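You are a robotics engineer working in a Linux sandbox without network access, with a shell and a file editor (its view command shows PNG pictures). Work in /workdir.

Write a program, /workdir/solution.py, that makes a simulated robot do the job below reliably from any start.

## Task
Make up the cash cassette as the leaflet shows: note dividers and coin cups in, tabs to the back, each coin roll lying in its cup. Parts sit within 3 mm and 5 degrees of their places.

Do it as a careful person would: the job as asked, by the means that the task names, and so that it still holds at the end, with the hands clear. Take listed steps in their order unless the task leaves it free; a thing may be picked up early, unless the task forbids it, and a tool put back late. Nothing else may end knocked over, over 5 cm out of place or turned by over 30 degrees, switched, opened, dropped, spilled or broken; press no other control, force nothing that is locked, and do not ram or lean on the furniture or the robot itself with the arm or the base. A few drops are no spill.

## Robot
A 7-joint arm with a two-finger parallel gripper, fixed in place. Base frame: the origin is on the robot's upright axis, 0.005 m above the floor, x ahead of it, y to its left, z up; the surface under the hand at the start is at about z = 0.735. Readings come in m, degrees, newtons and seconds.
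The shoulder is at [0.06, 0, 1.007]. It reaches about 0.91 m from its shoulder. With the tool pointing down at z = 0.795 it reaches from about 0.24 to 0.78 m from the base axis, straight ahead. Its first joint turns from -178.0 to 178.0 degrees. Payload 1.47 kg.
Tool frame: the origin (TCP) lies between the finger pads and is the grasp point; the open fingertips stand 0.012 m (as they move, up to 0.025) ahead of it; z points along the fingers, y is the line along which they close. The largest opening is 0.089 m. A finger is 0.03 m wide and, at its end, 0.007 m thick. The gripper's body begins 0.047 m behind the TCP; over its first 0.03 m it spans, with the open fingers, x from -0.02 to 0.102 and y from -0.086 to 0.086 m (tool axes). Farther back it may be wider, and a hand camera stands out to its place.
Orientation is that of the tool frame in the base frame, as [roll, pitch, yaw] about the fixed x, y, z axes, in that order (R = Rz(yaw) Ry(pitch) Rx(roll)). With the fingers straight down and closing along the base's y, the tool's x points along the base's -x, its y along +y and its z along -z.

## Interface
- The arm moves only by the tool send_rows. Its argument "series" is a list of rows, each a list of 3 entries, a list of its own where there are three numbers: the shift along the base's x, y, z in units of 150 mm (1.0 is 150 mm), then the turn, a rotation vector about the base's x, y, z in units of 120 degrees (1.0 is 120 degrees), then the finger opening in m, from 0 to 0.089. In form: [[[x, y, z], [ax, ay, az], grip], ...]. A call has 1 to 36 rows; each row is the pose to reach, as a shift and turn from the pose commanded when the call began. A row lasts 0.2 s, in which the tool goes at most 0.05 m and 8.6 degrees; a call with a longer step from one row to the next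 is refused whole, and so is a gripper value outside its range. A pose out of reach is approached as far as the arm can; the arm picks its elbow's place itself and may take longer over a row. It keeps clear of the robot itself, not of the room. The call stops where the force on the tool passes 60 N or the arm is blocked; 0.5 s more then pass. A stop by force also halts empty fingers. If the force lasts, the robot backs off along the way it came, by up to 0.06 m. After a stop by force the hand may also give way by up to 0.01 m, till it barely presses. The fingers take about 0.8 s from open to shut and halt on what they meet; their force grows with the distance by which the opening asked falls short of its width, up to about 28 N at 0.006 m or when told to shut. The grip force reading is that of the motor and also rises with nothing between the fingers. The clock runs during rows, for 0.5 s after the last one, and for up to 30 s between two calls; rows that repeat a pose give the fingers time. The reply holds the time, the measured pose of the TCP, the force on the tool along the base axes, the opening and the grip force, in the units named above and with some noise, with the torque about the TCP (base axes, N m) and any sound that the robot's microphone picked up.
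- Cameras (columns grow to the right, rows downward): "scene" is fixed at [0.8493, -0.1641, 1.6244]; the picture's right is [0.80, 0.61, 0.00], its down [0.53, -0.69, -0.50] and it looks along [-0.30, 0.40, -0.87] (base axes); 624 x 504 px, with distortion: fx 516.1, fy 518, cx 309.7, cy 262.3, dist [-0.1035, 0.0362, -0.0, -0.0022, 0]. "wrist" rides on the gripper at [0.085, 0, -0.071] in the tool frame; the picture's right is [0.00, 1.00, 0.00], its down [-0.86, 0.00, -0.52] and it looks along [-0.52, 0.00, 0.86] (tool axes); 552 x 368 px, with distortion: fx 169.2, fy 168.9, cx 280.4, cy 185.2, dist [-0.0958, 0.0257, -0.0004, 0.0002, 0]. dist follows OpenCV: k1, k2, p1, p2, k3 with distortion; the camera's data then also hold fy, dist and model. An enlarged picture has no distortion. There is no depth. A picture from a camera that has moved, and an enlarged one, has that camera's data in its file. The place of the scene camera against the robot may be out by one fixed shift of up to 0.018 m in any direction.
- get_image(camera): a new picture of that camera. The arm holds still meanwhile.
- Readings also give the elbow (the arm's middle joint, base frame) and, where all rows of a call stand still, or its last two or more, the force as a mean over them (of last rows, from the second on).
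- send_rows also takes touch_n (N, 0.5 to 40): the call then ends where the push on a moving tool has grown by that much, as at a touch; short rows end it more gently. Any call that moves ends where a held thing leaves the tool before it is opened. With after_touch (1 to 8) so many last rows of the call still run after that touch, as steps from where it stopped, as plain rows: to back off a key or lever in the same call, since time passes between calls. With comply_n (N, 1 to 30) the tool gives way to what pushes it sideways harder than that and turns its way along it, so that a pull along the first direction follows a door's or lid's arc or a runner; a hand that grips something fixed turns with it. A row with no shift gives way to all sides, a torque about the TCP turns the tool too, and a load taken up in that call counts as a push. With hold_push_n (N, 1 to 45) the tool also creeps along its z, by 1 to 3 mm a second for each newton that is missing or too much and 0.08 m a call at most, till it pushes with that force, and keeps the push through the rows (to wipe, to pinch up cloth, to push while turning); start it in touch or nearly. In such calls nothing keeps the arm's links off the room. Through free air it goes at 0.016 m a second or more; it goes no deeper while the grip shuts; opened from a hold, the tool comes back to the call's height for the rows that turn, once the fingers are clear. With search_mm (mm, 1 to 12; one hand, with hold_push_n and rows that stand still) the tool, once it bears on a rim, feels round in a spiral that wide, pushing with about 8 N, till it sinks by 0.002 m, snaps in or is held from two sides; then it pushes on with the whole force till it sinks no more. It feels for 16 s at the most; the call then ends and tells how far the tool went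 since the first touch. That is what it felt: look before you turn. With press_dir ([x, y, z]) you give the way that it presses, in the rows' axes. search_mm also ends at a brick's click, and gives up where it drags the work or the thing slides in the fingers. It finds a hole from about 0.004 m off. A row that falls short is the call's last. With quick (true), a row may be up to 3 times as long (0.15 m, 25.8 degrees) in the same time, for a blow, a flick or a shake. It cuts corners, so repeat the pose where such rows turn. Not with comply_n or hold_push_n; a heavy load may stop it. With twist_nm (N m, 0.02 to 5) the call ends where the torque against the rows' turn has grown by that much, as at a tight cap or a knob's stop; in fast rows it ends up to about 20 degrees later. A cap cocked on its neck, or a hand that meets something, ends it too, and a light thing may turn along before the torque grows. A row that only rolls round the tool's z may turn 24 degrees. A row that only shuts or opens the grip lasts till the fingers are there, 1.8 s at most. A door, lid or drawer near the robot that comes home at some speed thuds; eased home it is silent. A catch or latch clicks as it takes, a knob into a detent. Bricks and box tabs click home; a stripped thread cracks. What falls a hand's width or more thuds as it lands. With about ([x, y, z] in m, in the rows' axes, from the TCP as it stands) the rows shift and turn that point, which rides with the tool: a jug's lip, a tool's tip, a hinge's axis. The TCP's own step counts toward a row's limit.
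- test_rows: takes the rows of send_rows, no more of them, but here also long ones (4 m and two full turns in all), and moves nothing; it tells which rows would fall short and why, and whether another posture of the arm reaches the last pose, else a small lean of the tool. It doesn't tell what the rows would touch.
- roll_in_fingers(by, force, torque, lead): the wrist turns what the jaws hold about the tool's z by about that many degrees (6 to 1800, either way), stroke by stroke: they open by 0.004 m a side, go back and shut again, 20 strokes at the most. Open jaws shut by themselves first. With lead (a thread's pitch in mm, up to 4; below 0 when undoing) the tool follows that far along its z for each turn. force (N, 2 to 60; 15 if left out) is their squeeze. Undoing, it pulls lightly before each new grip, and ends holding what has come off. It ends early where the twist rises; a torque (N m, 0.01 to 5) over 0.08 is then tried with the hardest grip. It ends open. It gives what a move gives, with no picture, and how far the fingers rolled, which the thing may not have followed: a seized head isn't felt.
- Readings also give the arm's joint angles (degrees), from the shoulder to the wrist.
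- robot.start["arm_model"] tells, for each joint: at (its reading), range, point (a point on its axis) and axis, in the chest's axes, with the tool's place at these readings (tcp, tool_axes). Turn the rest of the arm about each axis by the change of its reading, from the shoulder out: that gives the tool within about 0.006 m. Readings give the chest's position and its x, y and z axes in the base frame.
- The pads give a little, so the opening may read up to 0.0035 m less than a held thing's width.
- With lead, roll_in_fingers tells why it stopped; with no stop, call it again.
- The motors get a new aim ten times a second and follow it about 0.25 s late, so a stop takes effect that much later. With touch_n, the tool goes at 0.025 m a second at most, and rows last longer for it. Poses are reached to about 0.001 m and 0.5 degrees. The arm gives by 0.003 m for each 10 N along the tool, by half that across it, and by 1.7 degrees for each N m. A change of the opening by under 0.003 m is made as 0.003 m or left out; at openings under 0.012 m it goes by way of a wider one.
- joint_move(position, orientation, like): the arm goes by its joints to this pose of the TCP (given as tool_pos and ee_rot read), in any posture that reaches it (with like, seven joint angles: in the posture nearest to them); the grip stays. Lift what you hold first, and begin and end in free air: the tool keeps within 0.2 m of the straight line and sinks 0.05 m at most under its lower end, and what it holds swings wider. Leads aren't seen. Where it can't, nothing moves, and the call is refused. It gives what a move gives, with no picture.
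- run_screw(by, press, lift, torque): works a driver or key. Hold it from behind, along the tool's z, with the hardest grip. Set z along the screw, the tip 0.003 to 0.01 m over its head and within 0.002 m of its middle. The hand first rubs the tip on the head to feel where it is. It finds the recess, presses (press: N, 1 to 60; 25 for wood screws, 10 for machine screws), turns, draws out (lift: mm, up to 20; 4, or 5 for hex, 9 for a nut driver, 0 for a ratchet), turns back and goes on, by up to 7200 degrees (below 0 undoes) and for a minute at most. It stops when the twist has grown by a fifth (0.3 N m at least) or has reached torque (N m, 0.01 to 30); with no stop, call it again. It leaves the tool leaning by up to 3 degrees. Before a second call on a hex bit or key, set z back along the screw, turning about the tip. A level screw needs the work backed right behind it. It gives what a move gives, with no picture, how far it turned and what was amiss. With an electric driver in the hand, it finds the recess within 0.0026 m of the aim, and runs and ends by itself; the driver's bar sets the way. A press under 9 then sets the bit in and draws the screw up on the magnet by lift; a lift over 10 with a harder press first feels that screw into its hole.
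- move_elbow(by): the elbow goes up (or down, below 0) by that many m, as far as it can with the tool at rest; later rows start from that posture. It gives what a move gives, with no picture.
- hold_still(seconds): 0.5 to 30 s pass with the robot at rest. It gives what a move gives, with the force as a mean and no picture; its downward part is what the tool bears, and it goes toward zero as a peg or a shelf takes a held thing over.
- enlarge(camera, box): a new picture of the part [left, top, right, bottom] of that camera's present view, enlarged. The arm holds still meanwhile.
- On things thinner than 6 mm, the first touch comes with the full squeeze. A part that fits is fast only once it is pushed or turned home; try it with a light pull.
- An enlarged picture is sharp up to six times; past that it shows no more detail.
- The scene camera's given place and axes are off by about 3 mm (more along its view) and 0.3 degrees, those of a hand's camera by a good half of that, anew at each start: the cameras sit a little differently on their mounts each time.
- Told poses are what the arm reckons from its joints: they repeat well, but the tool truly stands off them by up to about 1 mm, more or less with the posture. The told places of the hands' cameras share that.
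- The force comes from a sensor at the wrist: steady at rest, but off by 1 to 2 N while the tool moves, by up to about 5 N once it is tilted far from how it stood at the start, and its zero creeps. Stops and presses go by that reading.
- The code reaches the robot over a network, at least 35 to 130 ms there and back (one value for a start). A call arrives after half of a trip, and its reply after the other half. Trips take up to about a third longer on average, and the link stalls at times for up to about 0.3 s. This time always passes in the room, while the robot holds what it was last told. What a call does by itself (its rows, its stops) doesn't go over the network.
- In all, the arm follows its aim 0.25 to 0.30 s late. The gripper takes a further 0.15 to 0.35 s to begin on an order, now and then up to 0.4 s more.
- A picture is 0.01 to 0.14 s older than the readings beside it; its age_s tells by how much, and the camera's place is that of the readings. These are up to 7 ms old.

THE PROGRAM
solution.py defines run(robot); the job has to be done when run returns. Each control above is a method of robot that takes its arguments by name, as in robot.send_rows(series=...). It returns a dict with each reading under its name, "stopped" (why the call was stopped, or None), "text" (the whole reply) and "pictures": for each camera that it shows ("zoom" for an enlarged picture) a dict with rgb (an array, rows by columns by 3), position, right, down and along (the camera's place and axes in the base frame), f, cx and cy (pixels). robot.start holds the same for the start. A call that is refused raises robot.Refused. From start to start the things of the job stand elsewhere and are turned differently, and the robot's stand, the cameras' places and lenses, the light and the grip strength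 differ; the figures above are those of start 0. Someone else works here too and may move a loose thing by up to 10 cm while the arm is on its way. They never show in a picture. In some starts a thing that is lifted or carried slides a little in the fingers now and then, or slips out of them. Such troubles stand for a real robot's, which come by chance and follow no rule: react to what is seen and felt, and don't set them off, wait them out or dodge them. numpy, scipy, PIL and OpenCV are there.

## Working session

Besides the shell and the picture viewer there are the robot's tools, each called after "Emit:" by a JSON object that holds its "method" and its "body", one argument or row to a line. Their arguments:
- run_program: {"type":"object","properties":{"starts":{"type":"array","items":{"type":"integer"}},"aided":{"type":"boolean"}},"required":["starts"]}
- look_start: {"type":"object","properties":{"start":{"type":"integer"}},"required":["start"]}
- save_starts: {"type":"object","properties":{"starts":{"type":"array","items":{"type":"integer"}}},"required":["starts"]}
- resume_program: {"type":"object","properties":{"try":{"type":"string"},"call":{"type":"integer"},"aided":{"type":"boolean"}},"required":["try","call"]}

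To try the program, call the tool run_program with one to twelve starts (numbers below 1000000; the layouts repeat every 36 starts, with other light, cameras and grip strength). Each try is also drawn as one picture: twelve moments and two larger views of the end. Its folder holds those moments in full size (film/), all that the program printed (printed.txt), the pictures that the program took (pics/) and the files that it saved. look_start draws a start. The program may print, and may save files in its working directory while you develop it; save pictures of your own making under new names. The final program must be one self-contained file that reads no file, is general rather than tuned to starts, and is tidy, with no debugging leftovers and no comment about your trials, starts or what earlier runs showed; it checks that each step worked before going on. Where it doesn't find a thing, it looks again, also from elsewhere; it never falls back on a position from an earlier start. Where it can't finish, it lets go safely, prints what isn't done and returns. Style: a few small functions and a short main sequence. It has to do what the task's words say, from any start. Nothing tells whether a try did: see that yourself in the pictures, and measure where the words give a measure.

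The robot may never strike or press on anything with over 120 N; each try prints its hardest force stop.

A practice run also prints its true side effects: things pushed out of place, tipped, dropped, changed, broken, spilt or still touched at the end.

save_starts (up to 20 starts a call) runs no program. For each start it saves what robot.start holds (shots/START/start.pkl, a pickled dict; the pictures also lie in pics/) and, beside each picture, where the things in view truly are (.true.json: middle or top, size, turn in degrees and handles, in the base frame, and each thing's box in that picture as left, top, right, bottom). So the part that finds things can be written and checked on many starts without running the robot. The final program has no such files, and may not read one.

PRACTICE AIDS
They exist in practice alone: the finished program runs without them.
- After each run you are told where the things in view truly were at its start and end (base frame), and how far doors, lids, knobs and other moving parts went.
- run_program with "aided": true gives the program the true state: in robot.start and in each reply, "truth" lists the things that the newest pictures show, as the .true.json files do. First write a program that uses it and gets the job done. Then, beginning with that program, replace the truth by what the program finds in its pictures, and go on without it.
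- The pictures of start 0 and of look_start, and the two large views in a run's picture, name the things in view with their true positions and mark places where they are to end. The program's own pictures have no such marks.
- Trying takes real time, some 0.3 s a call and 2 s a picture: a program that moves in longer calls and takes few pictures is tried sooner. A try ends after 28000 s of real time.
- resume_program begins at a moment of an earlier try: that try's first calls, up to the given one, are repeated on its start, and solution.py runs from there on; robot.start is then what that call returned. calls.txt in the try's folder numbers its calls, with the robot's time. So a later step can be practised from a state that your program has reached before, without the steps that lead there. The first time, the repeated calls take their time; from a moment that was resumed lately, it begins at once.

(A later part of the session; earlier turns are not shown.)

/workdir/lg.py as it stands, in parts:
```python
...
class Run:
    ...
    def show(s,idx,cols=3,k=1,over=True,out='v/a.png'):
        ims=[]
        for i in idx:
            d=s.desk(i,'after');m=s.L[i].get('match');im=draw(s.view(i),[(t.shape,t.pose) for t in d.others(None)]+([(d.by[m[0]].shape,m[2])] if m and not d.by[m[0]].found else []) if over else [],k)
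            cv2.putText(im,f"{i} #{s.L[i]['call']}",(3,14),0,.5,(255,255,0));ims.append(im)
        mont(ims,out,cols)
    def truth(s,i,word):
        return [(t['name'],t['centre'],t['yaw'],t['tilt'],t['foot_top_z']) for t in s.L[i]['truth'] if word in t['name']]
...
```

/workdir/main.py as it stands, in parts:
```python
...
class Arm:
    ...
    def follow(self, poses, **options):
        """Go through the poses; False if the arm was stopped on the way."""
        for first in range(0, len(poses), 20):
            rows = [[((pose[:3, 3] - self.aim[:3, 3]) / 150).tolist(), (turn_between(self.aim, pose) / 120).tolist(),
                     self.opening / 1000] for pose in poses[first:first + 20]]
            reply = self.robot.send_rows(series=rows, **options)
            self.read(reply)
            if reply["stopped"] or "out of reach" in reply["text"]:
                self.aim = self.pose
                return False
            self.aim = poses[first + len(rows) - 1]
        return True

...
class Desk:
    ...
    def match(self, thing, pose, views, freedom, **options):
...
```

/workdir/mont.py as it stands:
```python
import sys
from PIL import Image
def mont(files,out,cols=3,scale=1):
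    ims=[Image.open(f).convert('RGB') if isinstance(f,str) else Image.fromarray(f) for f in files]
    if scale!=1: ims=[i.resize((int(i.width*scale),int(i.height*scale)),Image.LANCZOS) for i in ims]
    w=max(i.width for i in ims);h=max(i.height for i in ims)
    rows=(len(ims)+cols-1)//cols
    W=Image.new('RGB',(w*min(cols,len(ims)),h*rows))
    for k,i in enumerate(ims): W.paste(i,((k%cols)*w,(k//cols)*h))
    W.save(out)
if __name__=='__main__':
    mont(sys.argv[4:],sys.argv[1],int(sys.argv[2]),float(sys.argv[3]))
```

```bash
cd /workdir && python3 sm.py 013 330 | sed 's/\[#[0-9]*\]touch/T/g'; grep -h -A12 RELEASE runs/013*/printed.txt | grep -E 'RELEASE.*roll|INCUP' | awk '/RELEASE/{w=$5;d=$6;next} w!=""{gsub(/[][]/," ");x=$6<0?-$6:$6;n[w]++;b[w]+=(x>2.2);D[w]+=d;w=""} END{for(k in n)print k,n[k],b[k],D[k]/n[k]}'
```

```text
##### 013_start55
  2 euro roll | p76 hover 0.52/0.34 [ 9.3 -3.4 -0. 0. 0. -10.4]; [-0.2 -0.9]t[-0. -0.]
  1 euro roll | [-4.3 -0.4]t[-4.2 -0.3]; T; [1.2 -0.1]t[1.4 0.1]
  50 cent roll | [2.5 -0. ]t[1.4 0.1]; T; [1.3 0.2]t[1.4 0.1]
  20 cent roll | [-1.5 0.2]t[-2.8 -0.2]
  10 cent roll | [-1. 0.7]t[-0.8 0.6]
  5 cent roll | [0. -0.3]t[0. -0.]
  2 cent roll | [-1. 0.9]t[-2.2 0.5]
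  1 cent roll | [-0.2 0.9]tNone
  The cassette is made up.
  END cpu 38 clock 743.0
##### 013_start57
  2 euro cup | p28 hover 0.19/-0.08 [ 0. -0.2 -0. -0. 0. 0.6]; p28 hover 0.36/-0.10 [-9. -5.4 -0.1 0. -0. -1.8]; IT HAS BEEN MOVED
  10 cent cup | T
  2 euro roll | [0.5 -0.2]t[-0.7 0.7]
  1 euro roll | [0.3 2.2]t[0. 2.8]
  50 cent roll | [2.2 0.5]t[1.4 -0. ]; T; [-4.5 0.2]t[-4.9 0.8]; T; [-0.2 0.2]t[0. -0.]
  20 cent roll | [-0.8 -0.8]t[-1.4 0. ]
  10 cent roll | [-0. -1.1]t[-0.7 -0.7]
  5 cent roll | p110 hover 0.82/0.81 [ 1. 0.5 -0. 0. 0. -3.3]; [0.3 -1.6]t[-0. -1.4]
  2 cent roll | [-0. -0.6]t[0. -0.]
  1 cent roll | [6.8 -0.6]tNone; T; [-2. -0.6]tNone
  The cassette is made up.
  END cpu 42 clock 832.1
##### 013_start58
  note divider 2 False [-360.7 118. -13.7 9.7 79.1 -8.5] | [#48]SLIP; THE ARM WAS STOPPED ON ITS; p19 hover 0.50/0.96 [-0.4 -1.2 -0.7 -1.8 -0. 0.9]; [#67]the arm is stretched; short by 0.0; T; THE ARM WAS STOPPED ON ITS; [#72]the arm is stretched; short by 0.0; THE ARM WAS STOPPED ON ITS; [#73]the arm is stretched; short by 0.0; THE ARM WAS STOPPED ON ITS; [#75]the arm is stret
  note divider 3 | [#97]SLIP; THE ARM WAS STOPPED ON ITS
  2 euro cup | p36 held 0.93/0.95 [-0.2 0.2 -2.2 -4.2 0.1 0.1]
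  20 cent cup | [#205]SLIP; THE ARM WAS STOPPED ON ITS
  2 cent cup | p73 lost track note divider 2 0.53/0.79; [#300]SLIP; THE ARM WAS STOPPED ON ITS
  2 euro roll | [4.7 -0.6]t[3.6 -0.2]; T; [-2.7 -0.3]t[-2.8 -0.4]; T; [-2. -0.3]t[-3.6 0.2]
  1 euro roll | [3.5 -0.2]t[4.4 -0.8]; T; [3.8 -0.5]t[4.2 0.6]; T; [-3.5 -0.7]t[-3.6 0.2]; T; [4. -0.2]t[4.4 -0.8]; T; [-1.2 0.3]t[-2.2 0.4]
  50 cent roll | [0. 0.4]t[-0.2 1.4]
  20 cent roll False [ 4.5 -0.1 0. -0. -0. 0. ] | [-3.8 -0.6]t[-5.6 -0.8]; T; [2.7 -0.8]t[2.2 -0.4]; T; [3. -0.1]t[2.2 -0.4]; T; [-3.5 -0.1]t[-4.2 -0.6]; T; [4.5 -0.1]t[5. 0.]
  10 cent roll | [-4.8 0.1]t[-5. -0.]; T; [-1.2 -0.4]t[-2.8 -0.4]
  5 cent roll | [-1.5 0.7]t[-0.8 0.6]
  2 cent roll | [-6.5 0.4]t[-5.8 0.6]; T; [-0.2 0.2]t[-1.4 -0.2]
  1 cent roll | [-0. 0.2]tNone
  note divider 2 False [-461.8 136.2 -35.6 -0.7 -98.7 1.8] | [#639]the arm is stretched; short by 0.0; T; THE ARM WAS STOPPED ON ITS; [#643]the arm is stretched; short by 0.0; [#665]SLIP; T; IT IS NOT BETWEEN THE FING; THERE IS NO ROOM TO GRASP 
  20 cent roll False [-3.7 -0.1 -0. 0. 0. -0. ] | [4.5 -0.1]t[5. 0.]; T; [2.5 -0.1]t[1.4 0.2]; T; [2.7 -0.1]t[2.8 0.4]; T; [2.5 -0.1]t[1.4 0.2]; T; [-3.2 -0.1]t[-4.2 -0.6]; T; [-3.7 -0.1]t[-4.2 -0.6]
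  Not done: note divider 2, 20 cent roll
  END cpu 59 clock 1208.0
##### 013_start59
  2 euro cup | p27 held 0.50/0.84 [-0.1 -0.2 2.5 1.4 0. 0.2]; p27 held 0.88/0.97 [-0.1 -0.6 -4.8 0.4 0.1 0.2]
  1 euro cup | [#119]SLIP; THE ARM WAS STOPPED ON ITS; p36 held 0.43/0.93 [ 0.1 0.3 -0.1 -1.7 -0. -0. ]; p36 held 0.87/1.00 [ 0. -0.8 -3.7 0.6 -0. -0. ]
  1 cent cup | T
  2 euro roll | [-0. -0.1]t[0. -0.]
  1 euro roll | [0.8 -0.8]t[0. -0.]
  50 cent roll | [#345]SLIP; THE ARM WAS STOPPED ON ITS; [-0.2 0.5]t[0. -0.]
  20 cent roll | [-1.2 -0.4]t[-2.2 -0.3]
  10 cent roll | [#408]SLIP; THE ARM WAS STOPPED ON ITS; [0.5 0.1]t[0.8 0.6]
  5 cent roll | [-3.2 -0.4]t[-3.6 -0.1]; T; [-1.5 -0.2]t[-1.4 0.3]
  2 cent roll | [-2.3 0.6]t[-2.2 -0.3]; T; [-1.2 0.3]t[-5. 0.2]
  1 cent roll | [-3.2 0.1]tNone; T; [-2.8 0.6]tNone; T; [0.8 0.1]tNone
  The cassette is made up.
  END cpu 38 clock 888.0
##### 013_start60
  2 euro cup | [#98]SLIP; THE ARM WAS STOPPED ON ITS
  50 cent cup | T
  2 euro roll | [0.5 -0. ]t[0.2 1.4]
  1 euro roll | [0. 2.3]t[0.2 1.4]; T; [0.2 2.1]t[0.2 1.4]
  50 cent roll | [4.2 -0.3]t[4.2 -0.5]; T; [-0.2 -0.1]t[-0.8 -0.6]
  20 cent roll | [0.7 2. ]t[-0.3 3.6]
  10 cent roll | [0. 0.7]t[0.2 1.4]
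  5 cent roll | [0.7 0.5]t[0.8 0.6]
  2 cent roll | [-0.5 0.8]t[-0.6 0.8]
  1 cent roll | [-3.5 1.3]tNone; T; [0.5 0.5]tNone
  The cassette is made up.
  END cpu 39 clock 795.6
##### 013_start61
  note divider 2 | T; T; T; T; T; T; T; T; T; T; T; [#74]stopped in row 5: it sank and bears again, or is h; T; IT DOES NOT GO IN; T; T; T; T; T; T; T; T; [#118]t
  note divider 3 False [-61. -0.1 -31.5 -0.3 89.5 -2.3] | [#167]SLIP; THE ARM WAS STOPPED ON ITS; THERE IS NO ROOM TO GRASP 
  50 cent cup | T
  20 cent cup | [#265]stopped in row 2: the arm was blocked (arm near th; THE FINGERS MET SOMETHING 
  1 cent cup | p91 held 0.67/0.84 [ 0.1 0.2 -2.7 0.2 0. 0. ]; p91 held 0.83/0.88 [ 0.1 -0.7 -3.1 0.9 0.1 -0.1]
  2 euro roll | [0.8 -0.6]t[0.5 -0.9]
  1 euro roll | [0.5 -0.5]t[-0. -0.]
  50 cent roll | [#444]SLIP; THE ARM WAS STOPPED ON ITS; p109 hover 0.01/0.00 [-2.4 1.4 -0. -0. 0. 3.7]; p109 hover 0.01/0.00 [-3.3 1.2 -0. 0. -0. -1.2]; IT HAS BEEN MOVED; [1.5 0.7]t[0.9 0.5]
  20 cent roll | [0.5 -0.2]t[0.5 -0.9]
  10 cent roll | [0.7 0.7]t[0.4 1.4]
  5 cent roll | [-0. -0.5]t[0.5 -0.9]
  2 cent roll | [-4.3 -0.5]t[-5.8 0.2]; T; [0.2 0. ]t[0.5 -0.9]
  1 cent roll | [2.5 0.3]tNone; T; [-0. -0.2]tNone
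  note divider 3 False [-61.6 0.1 -31.1 -0.3 90.2 -1.1] | THERE IS NO ROOM TO GRASP 
  Not done: note divider 3
  END cpu 52 clock 1052.8
0 23 8 19.7174
1 23 7 20.8043
```

```bash
cd /workdir && cat > pl.py <<'EOF'
# pl.py RUN_start a b : compact log between calls a..b
import sys,glob,re
f=sorted(glob.glob(f'runs/*{sys.argv[1]}'))[-1]+'/printed.txt';a,b=map(int,sys.argv[2:4]);n=0
for l in open(f):
    l=l.strip();m=re.match(r'#(\d+)',l)
    if m: n=int(m[1])
    if a<=n<=b and l and not l.startswith('err'):
        l=re.sub(r'pose-aim.*','',l).replace('send_rows ','');l=re.sub(r'stopped in row (\d+): the force on the tool changed.*',r'TOUCH r\1',l)
        if 'q' not in sys.argv[4:]: l=re.sub(r' q=\[[^\]]*\]','',l)
        if 'M' not in sys.argv[4:]: l=re.sub(r' M=\[[^\]]*\]','',l)
        print(re.sub(' +',' ',l).replace(', ',' ')[:200])
EOF
grep -n "==  20 cent roll" -A2 runs/013_start58/printed.txt | grep '#' | cut -c1-30; python3 pl.py 013_start58 672 700
```

```text
1097-  #470 send_rows n=5  t=7
1562-  #678 send_rows n=4  t=1
#672 n=6 t=1113.6 p=[ 701.9 -161.1 881.6] F=[-0.5 -0.3 -0.8] g=88.9
#673 PIC 156 
#674 n=4 t=1115.3 p=[766.7 -76.9 901.5] F=[-0.1 0.1 -0.6] g=88.9
#675 PIC 157 
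#676 n=6 t=1117.2 p=[639.7 -63.7 875.2] F=[-1.0 -0.2 -0.5] g=88.9
#677 PIC 158 
tumbled note divider 2 0.72/0.93 [462.4 -80.4 5.1 0.6 98.8 1.9]
tumbled note divider 2 0.72/0.93 [ 462.3 -80.4 5.2 -135.4 1.1 -116.2]
tumbled note divider 2 0.72/0.92 [ 462.2 -80.4 5. -134.9 2. -115.8]
note note divider 2 0.72/0.93 [-55.2 -0.1 -5.9 -1.2 -98.7 1.8] UNSURE
note divider 2: there is no room to grasp it
RESULT note divider 2 False [-461.8 136.2 -35.6 -0.7 -98.7 1.8]
== 20 cent roll 1117.2
#678 n=4 t=1125.2 p=[640.5 -63.5 967.4] F=[-0.9 -0.5 -0.1] g=88.9
#679 joint_move n=0 t=1126.5 p=[529. 210.8 971.2] F=[0.1 -0.1 -1.4] g=88.9
#680 n=5 t=1128.1 p=[539.7 259.4 895.6] F=[0.1 -0.1 -0.9] g=88.9
#681 PIC 159 
track cassette 0.88/1.00 [-0.1 0. -0.1 0. 0. 0.1]
INCUP 20 cent roll True [ 4.5 -0.1] true [5. 0.]
#682 n=1 t=1130.1 p=[539.6 259.3 895.5] F=[-0.1 -0.2 -0.7] g=0.0
#683 n=5 t=1131.7 p=[599.6 287.4 875.9] F=[0.1 0.0 -0.8] g=0.0
#684 n=14 T t=1135.1 p=[599.3 287.5 811.3] F=[0.0 -0.1 -0.7] g=0.0
#685 n=14 T t=1137.9 p=[599.5 286.8 804.6] F=[-0.1 0.1 0.1] g=0.0 TOUCH r11
#686 n=14 t=1141.3 p=[594.5 293.9 808.2] F=[0.0 -0.1 -0.9] g=0.0
#687 n=3 t=1142.5 p=[594.3 293.6 876.3] F=[0.0 -0.3 -0.7] g=0.0
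#688 n=5 t=1144.1 p=[538.8 259.5 895.7] F=[0.0 -0.2 -0.6] g=88.9
#689 PIC 160 
track cassette 0.88/1.00 [-0.2 0. -0.1 0. 0. 0. ]
INCUP 20 cent roll True [ 2.5 -0.1] true [1.4 0.2]
#690 n=1 t=1146.3 p=[539. 259.5 895.6] F=[0.2 -0.2 -1.0] g=0.0
#691 n=5 t=1147.9 p=[598.1 289.4 876.1] F=[0.2 -0.2 -0.9] g=0.0
#692 n=14 T t=1151.3 p=[598. 288.3 810.8] F=[-0.2 -0.1 -0.9] g=0.0
#693 n=14 T t=1154.0 p=[598.3 288.5 804. ] F=[-0.2 -0.1 0.0] g=0.0 TOUCH r11
#694 n=12 t=1157.0 p=[594.9 292.6 807.4] F=[-0.1 -0.1 -1.1] g=0.0
#695 n=3 t=1158.2 p=[595.4 292.1 876.8] F=[0.0 -0.2 -0.7] g=0.0
#696 n=5 t=1159.8 p=[538.9 259.5 895.8] F=[0.0 -0.1 -0.8] g=88.9
#697 PIC 161 
track cassette 0.87/1.00 [ 0.1 -0.1 -0.1 0. 0. 0. ]
INCUP 20 cent roll True [ 2.7 -0.1] true [2.8 0.4]
#698 n=1 t=1161.8 p=[539.1 259.5 895.8] F=[0.3 -0.4 -0.8] g=0.0
#699 n=5 t=1163.4 p=[597.8 287.9 876.6] F=[0.0 -0.2 -0.7] g=0.0
#700 n=14 T t=1166.8 p=[597.8 288.8 810.4] F=[0.3 -0.3 -0.5] g=0.0
```

```bash
cd /workdir && python3 pl.py 013_start61 44 80; echo ...; python3 pl.py 013_start61 160 180
```

```text
#44 n=12 T t=81.4 p=[780.4 200.5 803.4] F=[0.4 0.0 -0.2] g=19.7
#45 n=1 t=82.8 p=[780.1 200.9 803.5] F=[-0.7 0.9 -0.2] g=4.1
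#46 n=5 t=84.4 p=[780.7 200.9 839.5] F=[0.2 0.3 -0.4] g=4.1
#47 n=4 t=85.8 p=[780.9 201. 867.4] F=[0.2 0.1 -0.3] g=4.1
#48 n=17 t=89.8 p=[473.1 525.7 867.3] F=[0.2 0.1 -0.4] g=4.1
#49 n=1 T t=90.6 p=[473.3 525. 862.7] F=[0.1 0.1 -0.3] g=4.1
#50 PIC 15 
held 0.79/0.52 [ 0. -0. 0. -0. 0. 0.]
note cassette 0.92/1.00 [ 0.7 0.2 0. -0. -0. -0. ]
#51 n=2 t=91.7 p=[472.6 524.8 862.8] F=[0.1 0.0 -0.5] g=4.1
#52 n=20 T t=96.3 p=[472.6 525.1 823.3] F=[0.5 0.4 0.4] g=4.1 TOUCH r20
#53 n=7 T t=97.6 p=[472.8 524.9 823.2] F=[0.4 0.1 0.5] g=4.1 TOUCH r4
#54 n=5 t=114.8 p=[472.9 523.4 823. ] F=[-0.4 4.3 3.0] g=4.1
#55 n=7 T t=116.0 p=[473. 522.5 822.9] F=[0.1 -0.4 0.6] g=4.1 TOUCH r3
#56 n=2 t=117.0 p=[472.5 523. 862.8] F=[0.0 0.2 -0.7] g=4.1
#57 PIC 16 
held 0.80/0.53 [ 0.1 -0. 0. 0. -0. 0.1]
note cassette 0.93/1.00 [-0. -0.9 0. 0. -0. 0. ]
#58 n=2 t=118.1 p=[471.5 520.8 863.6] F=[0.1 0.2 -0.4] g=4.1
#59 n=20 T t=122.6 p=[472.2 522.4 823. ] F=[1.5 3.0 0.0] g=4.1 TOUCH r20
#60 n=7 T t=123.9 p=[472.1 522.4 823.1] F=[1.2 2.7 0.7] g=4.1 TOUCH r4
#61 n=5 t=141.1 p=[472.6 523.5 823.2] F=[-1.1 -1.5 5.1] g=4.1
#62 n=7 T t=142.4 p=[472.5 523.4 823. ] F=[-0.4 -0.9 1.6] g=4.1 TOUCH r4
#63 n=2 t=143.4 p=[471.5 523.4 862. ] F=[0.2 0.0 -0.5] g=4.1
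#64 PIC 17 
held 0.80/0.55 [0.1 0. 0. 0. 0.1 0.1]
note cassette 0.92/1.00 [ 0.3 -0.9 0.1 -0. -0. -0. ]
#65 n=2 t=144.6 p=[469.9 518.8 862.5] F=[0.1 0.1 -0.2] g=4.1
#66 n=20 T t=147.6 p=[470.5 519.1 842.1] F=[0.3 0.1 0.8] g=4.1 TOUCH r12
#67 n=14 T t=148.9 p=[470. 519. 842.1] F=[0.3 0.2 0.6] g=4.1 TOUCH r4
#68 n=1 t=149.9 p=[469.9 518.2 862.8] F=[0.2 0.1 -0.3] g=4.1
#69 n=2 t=150.9 p=[469.7 518.3 867.1] F=[0.2 0.1 -0.5] g=4.1
#70 n=17 t=154.9 p=[780. 200.4 867.2] F=[0.3 -0.1 -0.3] g=4.1
#71 n=20 T t=159.0 p=[779.9 200.8 831.8] F=[-0.1 0.0 -0.5] g=4.1 TOUCH r18
#72 n=12 T t=161.1 p=[779.9 200.5 821.5] F=[-0.3 -0.4 0.9] g=4.1 TOUCH r8
#73 n=8 T t=162.5 p=[779.9 200.5 821.5] F=[0.1 -0.2 0.7] g=4.1 TOUCH r4
#74 n=5 t=172.0 p=[777.5 199.7 821.6] F=[-0.4 0.2 1.2] g=4.1 stopped in row 5: it sank and bears again or is held from two sides; the commanded pose is now the measured one
#75 n=8 T t=173.4 p=[777.8 199.6 821.6] F=[-0.1 0.3 0.7] g=4.1 TOUCH r4
#76 n=1 t=174.6 p=[777.8 199.5 821.4] F=[0.1 0.2 -0.1] g=11.9
note divider 2: it does not go in
EXAMINE note divider 2 [424.1 -82.1 37.6 -1.7 -3.2 176.6]
#77 n=2 t=175.6 p=[778.1 199.3 861.9] F=[0.3 0.1 -0.3] g=11.9
#78 n=7 t=177.5 p=[653.7 262. 867.5] F=[0.4 -0.2 0.3] g=88.7
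#79 PIC 18 
#80 n=6 t=179.4 p=[702.9 88.2 867.2] F=[0.1 -0.1 0.3] g=88.7
...
#160 n=8 t=340.5 p=[826. 274.9 862.3] F=[0.2 0.4 0.0] g=19.7
#161 n=5 T t=342.1 p=[826.1 274.5 839.5] F=[0.4 0.3 0.1] g=19.7
#162 PIC 36 
hover 0.93/0.90 [ 0.3 -0. -0. -0. 0.2 -0.1]
#163 n=12 T t=345.2 p=[826.7 274.8 802.3] F=[0.2 0.2 0.2] g=19.7
#164 n=1 t=346.6 p=[826.5 275.1 802.5] F=[-0.4 1.0 0.4] g=4.1
#165 n=5 t=348.1 p=[826.2 274.6 838.9] F=[0.2 0.2 -0.1] g=4.1
#166 n=4 t=349.6 p=[826. 274.7 867.4] F=[0.2 0.2 -0.2] g=4.1
#167 n=13 t=352.7 p=[554.4 469. 867.5] F=[0.1 0.5 0.0] g=0.0 stopped in row 13: the held thing left the tool; the commanded pose is now the measured one
TEXT ['stopped in row 13: the held thing left the tool; the commanded pose is now the measured one']
#168 n=1 t=353.9 p=[554.6 469.2 867.4] F=[0.3 0.3 0.0] g=11.9
note divider 3: the arm was stopped on its way
EXAMINE note divider 3 [ 98.1 56.6 37.2 0.2 0. -180. ]
#169 n=5 t=355.5 p=[422.1 472.5 868. ] F=[0.5 0.0 0.0] g=88.7
#170 PIC 37 
#171 n=6 t=357.4 p=[546.8 342.7 868. ] F=[0.2 0.4 0.3] g=88.7
#172 PIC 38 
track cassette 0.92/1.00 [ 0.4 -0.1 -0. 0. -0. -0. ]
#173 n=6 t=359.3 p=[543.8 464.6 900. ] F=[0.2 0.4 0.4] g=88.7
#174 PIC 39 
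#175 n=8 t=361.6 p=[431.9 357.6 861.6] F=[0.4 0.2 0.1] g=88.7
#176 PIC 40 
tumbled note divider 3 0.90/0.65 [ 160.5 56.1 8.7 -125.4 -0.5 126.4]
note note divider 3 0.90/0.65 [-62. 0.4 -28.7 -0.3 89.4 -2.2]
note divider 3: there is no room to grasp it
RESULT note divider 3 False [-61. -0.1 -31.5 -0.3 89.5 -2.3]
== 2 euro cup 361.6
EXAMINE 2 euro cup [-246.1 82.2 14.5 0. 0. -0.2]
#177 n=4 t=365.5 p=[432.7 357.4 952.5] F=[0.2 0.3 0.1] g=88.7
#178 joint_move n=0 t=367.1 p=[381.8 359.3 957.7] F=[0.2 0.4 0.1] g=88.7
#179 n=10 t=369.6 p=[152.7 595.6 867.3] F=[0.3 0.5 0.2] g=88.7
#180 PIC 41 
```

```bash
cd /workdir && python3 -c "
from lg import *
R=Run('013_start61');R.show([9,15,39,40],2,1)
for i in (9,14,15,16,17,18): print(i,R.truth(i,'divider'))
"; grep -h SLIP <(python3 sm.py 01) | wc -l; for f in runs/01[023]*/printed.txt; do grep -B6 'stopped.*left the tool; the c.*one$' $f | grep -E 'PLAN|#.*send' | sed 's/ F=.* g=/ g=/; s/q=.*\]//; s/send_rows//; s/the held.*//' | grep -B1 stopped | tr -s ' ' | paste - - - | sed "s|^|${f:5:11}|"; done | cut -c1-170
```

```text
9 []
14 []
15 []
16 []
17 []
18 []
15
010_start48 #67 n=5 t=118.8 p=[ 890.8 -123.6 844.1] g=4.0 	 #68 n=4 t=120.6 p=[ 890.1 -123.6 872.3] g=0.0 stopped in row 4: 	
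012_start52 #284 n=6 t=467.9 p=[ 716.8 -115.5 850.3] g=3.2 	 #285 n=8 t=469.4 p=[679.9 -15.8 850.3] g=0.0 stopped in row 5: 	
012_start58 #256 n=1 t=413.1 p=[734. -82.6 790.6] g=2.9 	 #257 n=4 t=414.7 p=[733.7 -82.2 812. ] g=0.0 stopped in row 4: 	--
012_start58 #451 n=1 t=696.5 p=[443.1 138.4 775.3] g=19.1 	 #452 n=4 t=697.8 p=[442.7 138.6 798.2] g=0.0 stopped in row 4: 	
013_start58 #47 n=4 t=80.1 p=[814.7 -88.9 881.7] g=2.9 	 #48 n=17 t=81.7 p=[770.8 47.6 881.1] g=0.0 stopped in row 6: 	--
013_start58 #96 n=1 t=158.0 p=[884. -37.5 817.3] g=4.0 	 #97 n=5 t=159.7 p=[883.8 -37.8 853.3] g=0.0 stopped in row 5: 	--
013_start58 #204 n=4 t=332.6 p=[270.6 489.5 811.2] g=2.9 	 #205 n=5 t=334.3 p=[270. 489.7 856.5] g=0.0 stopped in row 5: 	--
013_start58 #299 n=4 t=481.0 p=[802.5 70.3 811.2] g=2.9 	 #300 n=7 t=482.8 p=[802.5 69.7 876.6] g=0.0 stopped in row 7: 	--
013_start58 #664 n=7 t=1098.1 p=[805.1 -66.7 821.4] g=62.7 	 #665 n=2 T t=1098.7 p=[805.3 -66.4 820.3] g=48.8 stopped in row 1: 	
013_start59 #118 n=4 t=198.8 p=[673.9 121.2 813.2] g=0.0 	 #119 n=6 t=199.4 p=[674.1 121.5 814.2] g=0.0 stopped in row 1: 	--
013_start59 #344 n=4 t=574.4 p=[232.9 397. 805.2] g=23.7 	 #345 n=5 t=575.7 p=[232.9 396.7 847.9] g=0.0 stopped in row 5: 	--
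013_start59 #407 n=5 t=668.6 p=[555.2 111.6 838.1] g=19.2 	 #408 n=15 t=670.0 p=[492.7 195.6 837.9] g=0.0 stopped in row 4: 	
013_start60 #97 n=1 t=158.5 p=[362.8 628.1 773. ] g=2.7 	 #98 n=4 t=160.0 p=[362.6 628. 794.6] g=0.0 stopped in row 4: 	
013_start61 #166 n=4 t=349.6 p=[826. 274.7 867.4] g=4.1 	 #167 n=13 t=352.7 p=[554.4 469. 867.5] g=0.0 stopped in row 13: 	--
013_start61 #443 n=1 t=799.5 p=[191.3 433.2 762.6] g=24.1 	 #444 n=4 t=800.9 p=[191.3 433.6 789.1] g=0.0 stopped in row 4: 	
```

View /workdir/v/a.png

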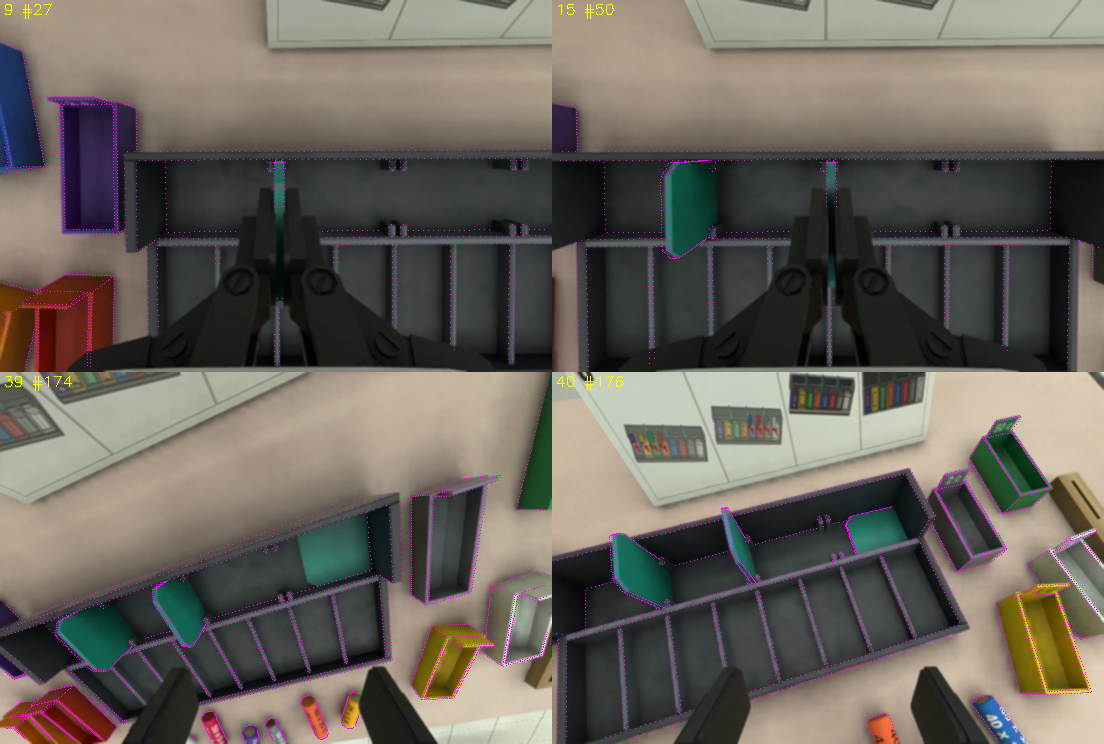

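```bash
cd /workdir && python3 pl.py 013_start58 56 73 q | cut -c1-330 | sed 's/F=\[[^]]*\]//'; grep -m1 -h stretched runs/013_start58/printed.txt | cut -c1-500; python3 pl.py 013_start58 632 668 q | sed 's/F=\[[^]]*\]//' | grep -v track; cat kin.py | head -30; python3 lg.py 013_start58 16,19,151,153,154,157 3 1
```

```text
#56 n=7 t=90.6 p=[595.5 37.9 875.5]  g=88.9 q=[ -1 12 7 147 5 -25 -4]
#57 PIC 18 
tumbled note divider 2 0.89/0.97 [361.6 -51.4 16.9 -92.3 1.7 152.4]
note note divider 2 0.89/0.97 [-88. 16.8 -21.8 1.7 62.3 -2.2]
PLAN note divider 2 at [361.6 -51.4 16.9] to [ 409.6 -178.9 38.3] tcp [-22.4 -0. 18.3] z [0.71 0.0 -0.71] w 62.9 open 71.9 drop 0.5 cost 15.9
#58 n=4 t=94.8 p=[596. 38.1 966.8]  g=88.9 q=[ 0 -4 5 145 4 -7 -3]
#59 joint_move n=0 t=96.5 p=[529.3 209.4 971.6]  g=88.9 q=[ 40 -8 -17 137 13 21 -25]
#60 n=20 t=101.1 p=[811. -25.2 875.8]  g=71.5 q=[ 10 64 -21 40 4 68 -124]
#61 n=16 T t=105.0 p=[811.5 -25. 801.5]  g=71.5 q=[ 12 67 -23 46 7 59 -124]
#62 PIC 19 
hover 0.50/0.96 [-0.4 -1.2 -0.7 -1.8 -0. 0.9]
hover 0.89/0.99 [-0.9 0.3 -1.7 -0.5 0. 0.2]
#63 n=4 T t=106.5 p=[811.4 -24.9 791.8]  g=71.5 q=[ 12 68 -23 46 7 58 -123]
#64 n=1 t=108.2 p=[811.4 -24.9 792. ]  g=62.7 q=[ 12 68 -23 46 7 58 -123]
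#65 n=2 t=109.3 p=[811.2 -25. 801.2]  g=62.7 q=[ 12 67 -23 46 7 59 -123]
#66 n=5 t=111.0 p=[811.4 -24.6 846.2]  g=62.7 q=[ 11 64 -22 44 6 64 -124]
#67 n=20 t=112.2 p=[804.4 -30.5 845.5]  g=62.7 q=[ 6 73 -21 24 8 78 -115]
TEXT ['out of reach approached as far as the arm can: row 3 (row 3: the arm is stretched; short by 0.004 m and 7.0 degrees)']
#68 n=20 T t=116.8 p=[805.3 -30.1 809. ]  g=62.7 q=[ 6 71 -17 34 3 70 -113]
#69 n=20 T t=119.2 p=[804.4 -30.4 797.9]  g=62.7 q=[ 6 72 -16 35 3 69 -113] TOUCH r9
#70 n=1 t=120.4 p=[804.4 -30.4 797.8]  g=68.9 q=[ 6 72 -16 35 3 68 -113]
note divider 2: the arm was stopped on its way
EXAMINE note divider 2 [360. -61. 16.9 -82.7 9. 147. ]
#71 n=4 t=122.8 p=[802.4 -30.6 876. ]  g=68.9 q=[ 8 72 -32 25 18 80 -117]
#72 n=20 t=124.2 p=[802.5 -30.3 875.9]  g=88.9 q=[ 8 72 -32 23 18 81 -117]
TEXT ['out of reach approached as far as the arm can: row 1 (row 1: the arm is stretched; short by 0.005 m and 6.0 degrees)']
note divider 2: the arm was stopped on its way
EXAMINE note divider 2 [360. -61. 16.9 -82.7 9. 147. ]
#73 n=20 t=125.2 p=[794.6 -25.7 875.1]  g=88.9 q=[ 7 73 -31 21 19 84 -112]
TEXT ['out of reach approached as far as the arm can: row 2 (row 2: the arm is stretched; short by 0.004 m and 6.0 degrees)']
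note divider 2: the arm was stopped on its way
EXAMINE note divider 2 [360. -61. 16.9 -82.7 9. 147. ]
    TEXT ['out of reach, approached as far as the arm can: row 3 (row 3: the arm is stretched; short by 0.004 m and 7.0 degrees)']
#632 n=12 t=1032.4 p=[796.3 -18.3 876.4]  g=78.8 q=[ 51 80 -75 76 30 41 62]
#633 n=19 T t=1036.8 p=[796.1 -18.5 785.3]  g=78.8 q=[ 49 88 -72 74 33 37 67]
#634 PIC 149 
hover 0.87/0.97 [-0.1 0.3 -0.7 0. 0. -0. ]
hover 0.87/0.97 [-0.1 0.3 -0.7 0. -0. -0. ]
#635 n=4 T t=1038.3 p=[796.1 -18.5 775.6]  g=78.8 q=[ 49 89 -72 73 33 36 68]
#636 n=1 t=1040.1 p=[796.1 -18.3 775.8]  g=63.1 q=[ 49 89 -72 73 33 36 68]
#637 n=2 t=1041.1 p=[796. -18.2 784.8]  g=63.1 q=[ 49 88 -72 74 33 37 68]
#638 n=5 t=1042.8 p=[795.8 -19. 831.3]  g=63.1 q=[ 50 84 -73 76 31 38 65]
#639 n=20 t=1047.3 p=[799. -40.6 831.3]  g=63.1 q=[ 0 76 -22 20 25 81 -34]
TEXT ['out of reach approached as far as the arm can: row 19 (row 19: the arm is stretched; short by 0.002 m and 7.0 degrees)']
#640 n=20 T t=1051.9 p=[799.4 -40.8 793. ]  g=63.1 q=[ 2 72 -21 34 24 71 -36]
#641 n=13 T t=1053.9 p=[800.4 -40.4 787.8]  g=63.1 q=[ 2 73 -20 35 24 70 -36] TOUCH r7
#642 n=1 t=1055.1 p=[798.9 -40.4 787. ]  g=68.9 q=[ 2 74 -20 33 24 71 -36]
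note divider 2: the arm was stopped on its way
EXAMINE note divider 2 [360.9 -69. 11.8 39.5 -47.3 71.5]
#643 n=4 t=1056.5 p=[796.4 -41.2 864.4]  g=68.9 q=[ -1 73 -19 20 21 83 -33]
TEXT ['out of reach approached as far as the arm can: row 4 (row 4: the arm is stretched; short by 0.012 m and 0.0 degrees)']
#644 n=9 t=1059.9 p=[698.1 56.6 879.9]  g=88.9 q=[ 41 28 -36 113 34 14 -14]
#645 PIC 150 
#646 n=4 t=1062.2 p=[698.3 56.8 966.4]  g=88.9 q=[ 51 22 -49 110 24 26 -7]
#647 joint_move n=0 t=1063.7 p=[529. 209.2 971.7]  g=88.9 q=[ 40 -8 -17 137 13 21 -25]
#648 n=11 t=1066.5 p=[ 688.6 -124. 880.8]  g=88.9 q=[ 16 26 -28 112 47 19 -45]
#649 PIC 151 
#650 n=5 t=1068.4 p=[754.5 -36.5 904.5]  g=88.9 q=[ 17 48 -34 66 28 65 -13]
#651 PIC 152 
#652 n=7 t=1070.8 p=[621.3 -29.6 874.9]  g=88.9 q=[-36 20 42 139 34 -26 -36]
#653 PIC 153 
tumbled note divider 2 0.93/0.97 [360. -63.6 11. 54.1 -84.2 70.2]
note note divider 2 0.93/0.97 [ 2.1 1.9 -4.7 -4.1 -34.3 13.5]
PLAN note divider 2 at [360. -63.6 11. ] to [408.5 -81. 38.3] tcp [22.4 0. 6.3] z [-0.71 -0.0 -0.71] w 62.9 open 78.9 drop 0.5 cost 8.3
#654 n=4 t=1075.2 p=[621. -30. 965.8]  g=88.9 q=[ -8 1 9 139 24 -7 -21]
#655 joint_move n=0 t=1077.8 p=[530. 208.7 971.4]  g=88.9 q=[ 40 -8 -17 137 14 21 -25]
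#656 n=11 t=1081.4 p=[794.6 -31.4 876.2]  g=78.8 q=[ 11 40 -14 91 86 16 -106]
#657 n=18 T t=1085.6 p=[794.7 -31.8 788.8]  g=78.8 q=[ 7 50 -10 86 104 15 -125]
#658 PIC 154 
hover 0.82/0.98 [-0.1 -0.7 0.1 -0. 0. 0. ]
hover 0.82/0.98 [-0.1 -0.7 0.1 -0. 0. 0. ]
#659 n=4 T t=1087.1 p=[795.7 -34.1 779.9]  g=78.8 q=[ 7 51 -10 85 105 15 -126]
#660 n=1 t=1089.1 p=[795.9 -34.2 781.2]  g=62.7 q=[ 7 51 -10 84 106 15 -127]
#661 n=2 t=1090.1 p=[794.7 -31.8 787.7]  g=62.7 q=[ 7 50 -10 85 104 14 -126]
#662 n=4 t=1091.5 p=[794.7 -31.6 821.8]  g=62.7 q=[ 8 46 -10 88 98 14 -119]
#663 n=20 t=1096.1 p=[803.3 -59.1 821.7]  g=62.7 q=[ 18 68 -39 48 15 61 -107]
#664 n=7 t=1098.1 p=[805.1 -66.7 821.4]  g=62.7 q=[ 35 66 -51 78 7 28 -116]
#665 n=2 T t=1098.7 p=[805.3 -66.4 820.3]  g=48.8 q=[ 35 66 -50 78 7 28 -116] stopped in row 1: the held thing left the tool; the commanded pose is now the measured one
TEXT ['stopped in row 1: the held thing left the tool; the commanded pose is now the measured one']
#666 n=20 T t=1103.0 p=[805. -65.9 789.7]  g=0.0 q=[ 34 69 -49 77 6 26 -114] TOUCH r19
#667 n=1 t=1104.4 p=[805. -65.6 790.8]  g=11.7 q=[ 34 69 -49 77 6 26 -114]
note divider 2: it is not between the fingers
EXAMINE note divider 2 [ 407.1 -80.7 11. 0. -0.4 -179.8]
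#668 n=8 t=1106.6 p=[804.9 -66. 966.5]  g=12.1 q=[ 36 52 -53 74 2 41 -122]
from lg import *
import dev,re
m=dev.start(0)['arm_model'];AT=np.array(m['at']);RG=np.array(m['range']);PT=np.array(m['point'])*1000+[0,0,1007];AX=unit(np.array(m['axis']))
T0=shift(*np.array(m['tcp'])*1000+[0,0,1007]);T0[:3,:3]=Rotation.from_matrix(np.array(m['tool_axes']).T).as_matrix()
def fk(q):
    R=np.eye(3);t=np.zeros(3);ax=[];pt=[];Rs=Rotation.from_rotvec(AX*(q-AT)[:,None],degrees=True).as_matrix()
    for k in range(7):
        ax.append(R@AX[k]);pt.append(R@PT[k]+t)
        t=t+R@(PT[k]-Rs[k]@PT[k]);R=R@Rs[k]
    T=np.eye(4);T[:3,:3]=R;T[:3,3]=t;T=T@T0
    ax=np.array(ax);J=np.r_[np.cross(ax,T[:3,3]-np.array(pt)).T/1000,ax.T]
    return T,J
def ik(q,G,W=np.ones(7),n=12):
    q=np.array(q,float)
    for _ in range(n):
        T,J=fk(q);e=np.r_[(G-T)[:3,3]/1000,np.radians(turn_between(T,G))]
        if norm(e)<2e-4: break
        d=np.degrees(W*(J.T@np.linalg.solve(J*W@J.T+1e-5*np.eye(6),e)));d*=min(1,10/abs(d).max())
        q=np.clip(q+d,RG[:,0],RG[:,1])
    return q,norm(e)<3e-3
if __name__=='__main__':
    r=Run('008_start45');Q={}
    for l in open(r.dir+'/printed.txt'):
        x=re.match(r'\s+#(\d+) .* q=\[(.*?)\]',l)
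        if x: Q[int(x[1])]=np.array(x[2].split(),float)
    for a,b in zip(r.L[:18],r.L[1:]):
        q=Q[a['call']-1]
        for p in between(a['aim'],b['aim'],20): q,ok=ik(q,p)
        print(b['call'],q.round(),Q[b['call']-1],ok)
```

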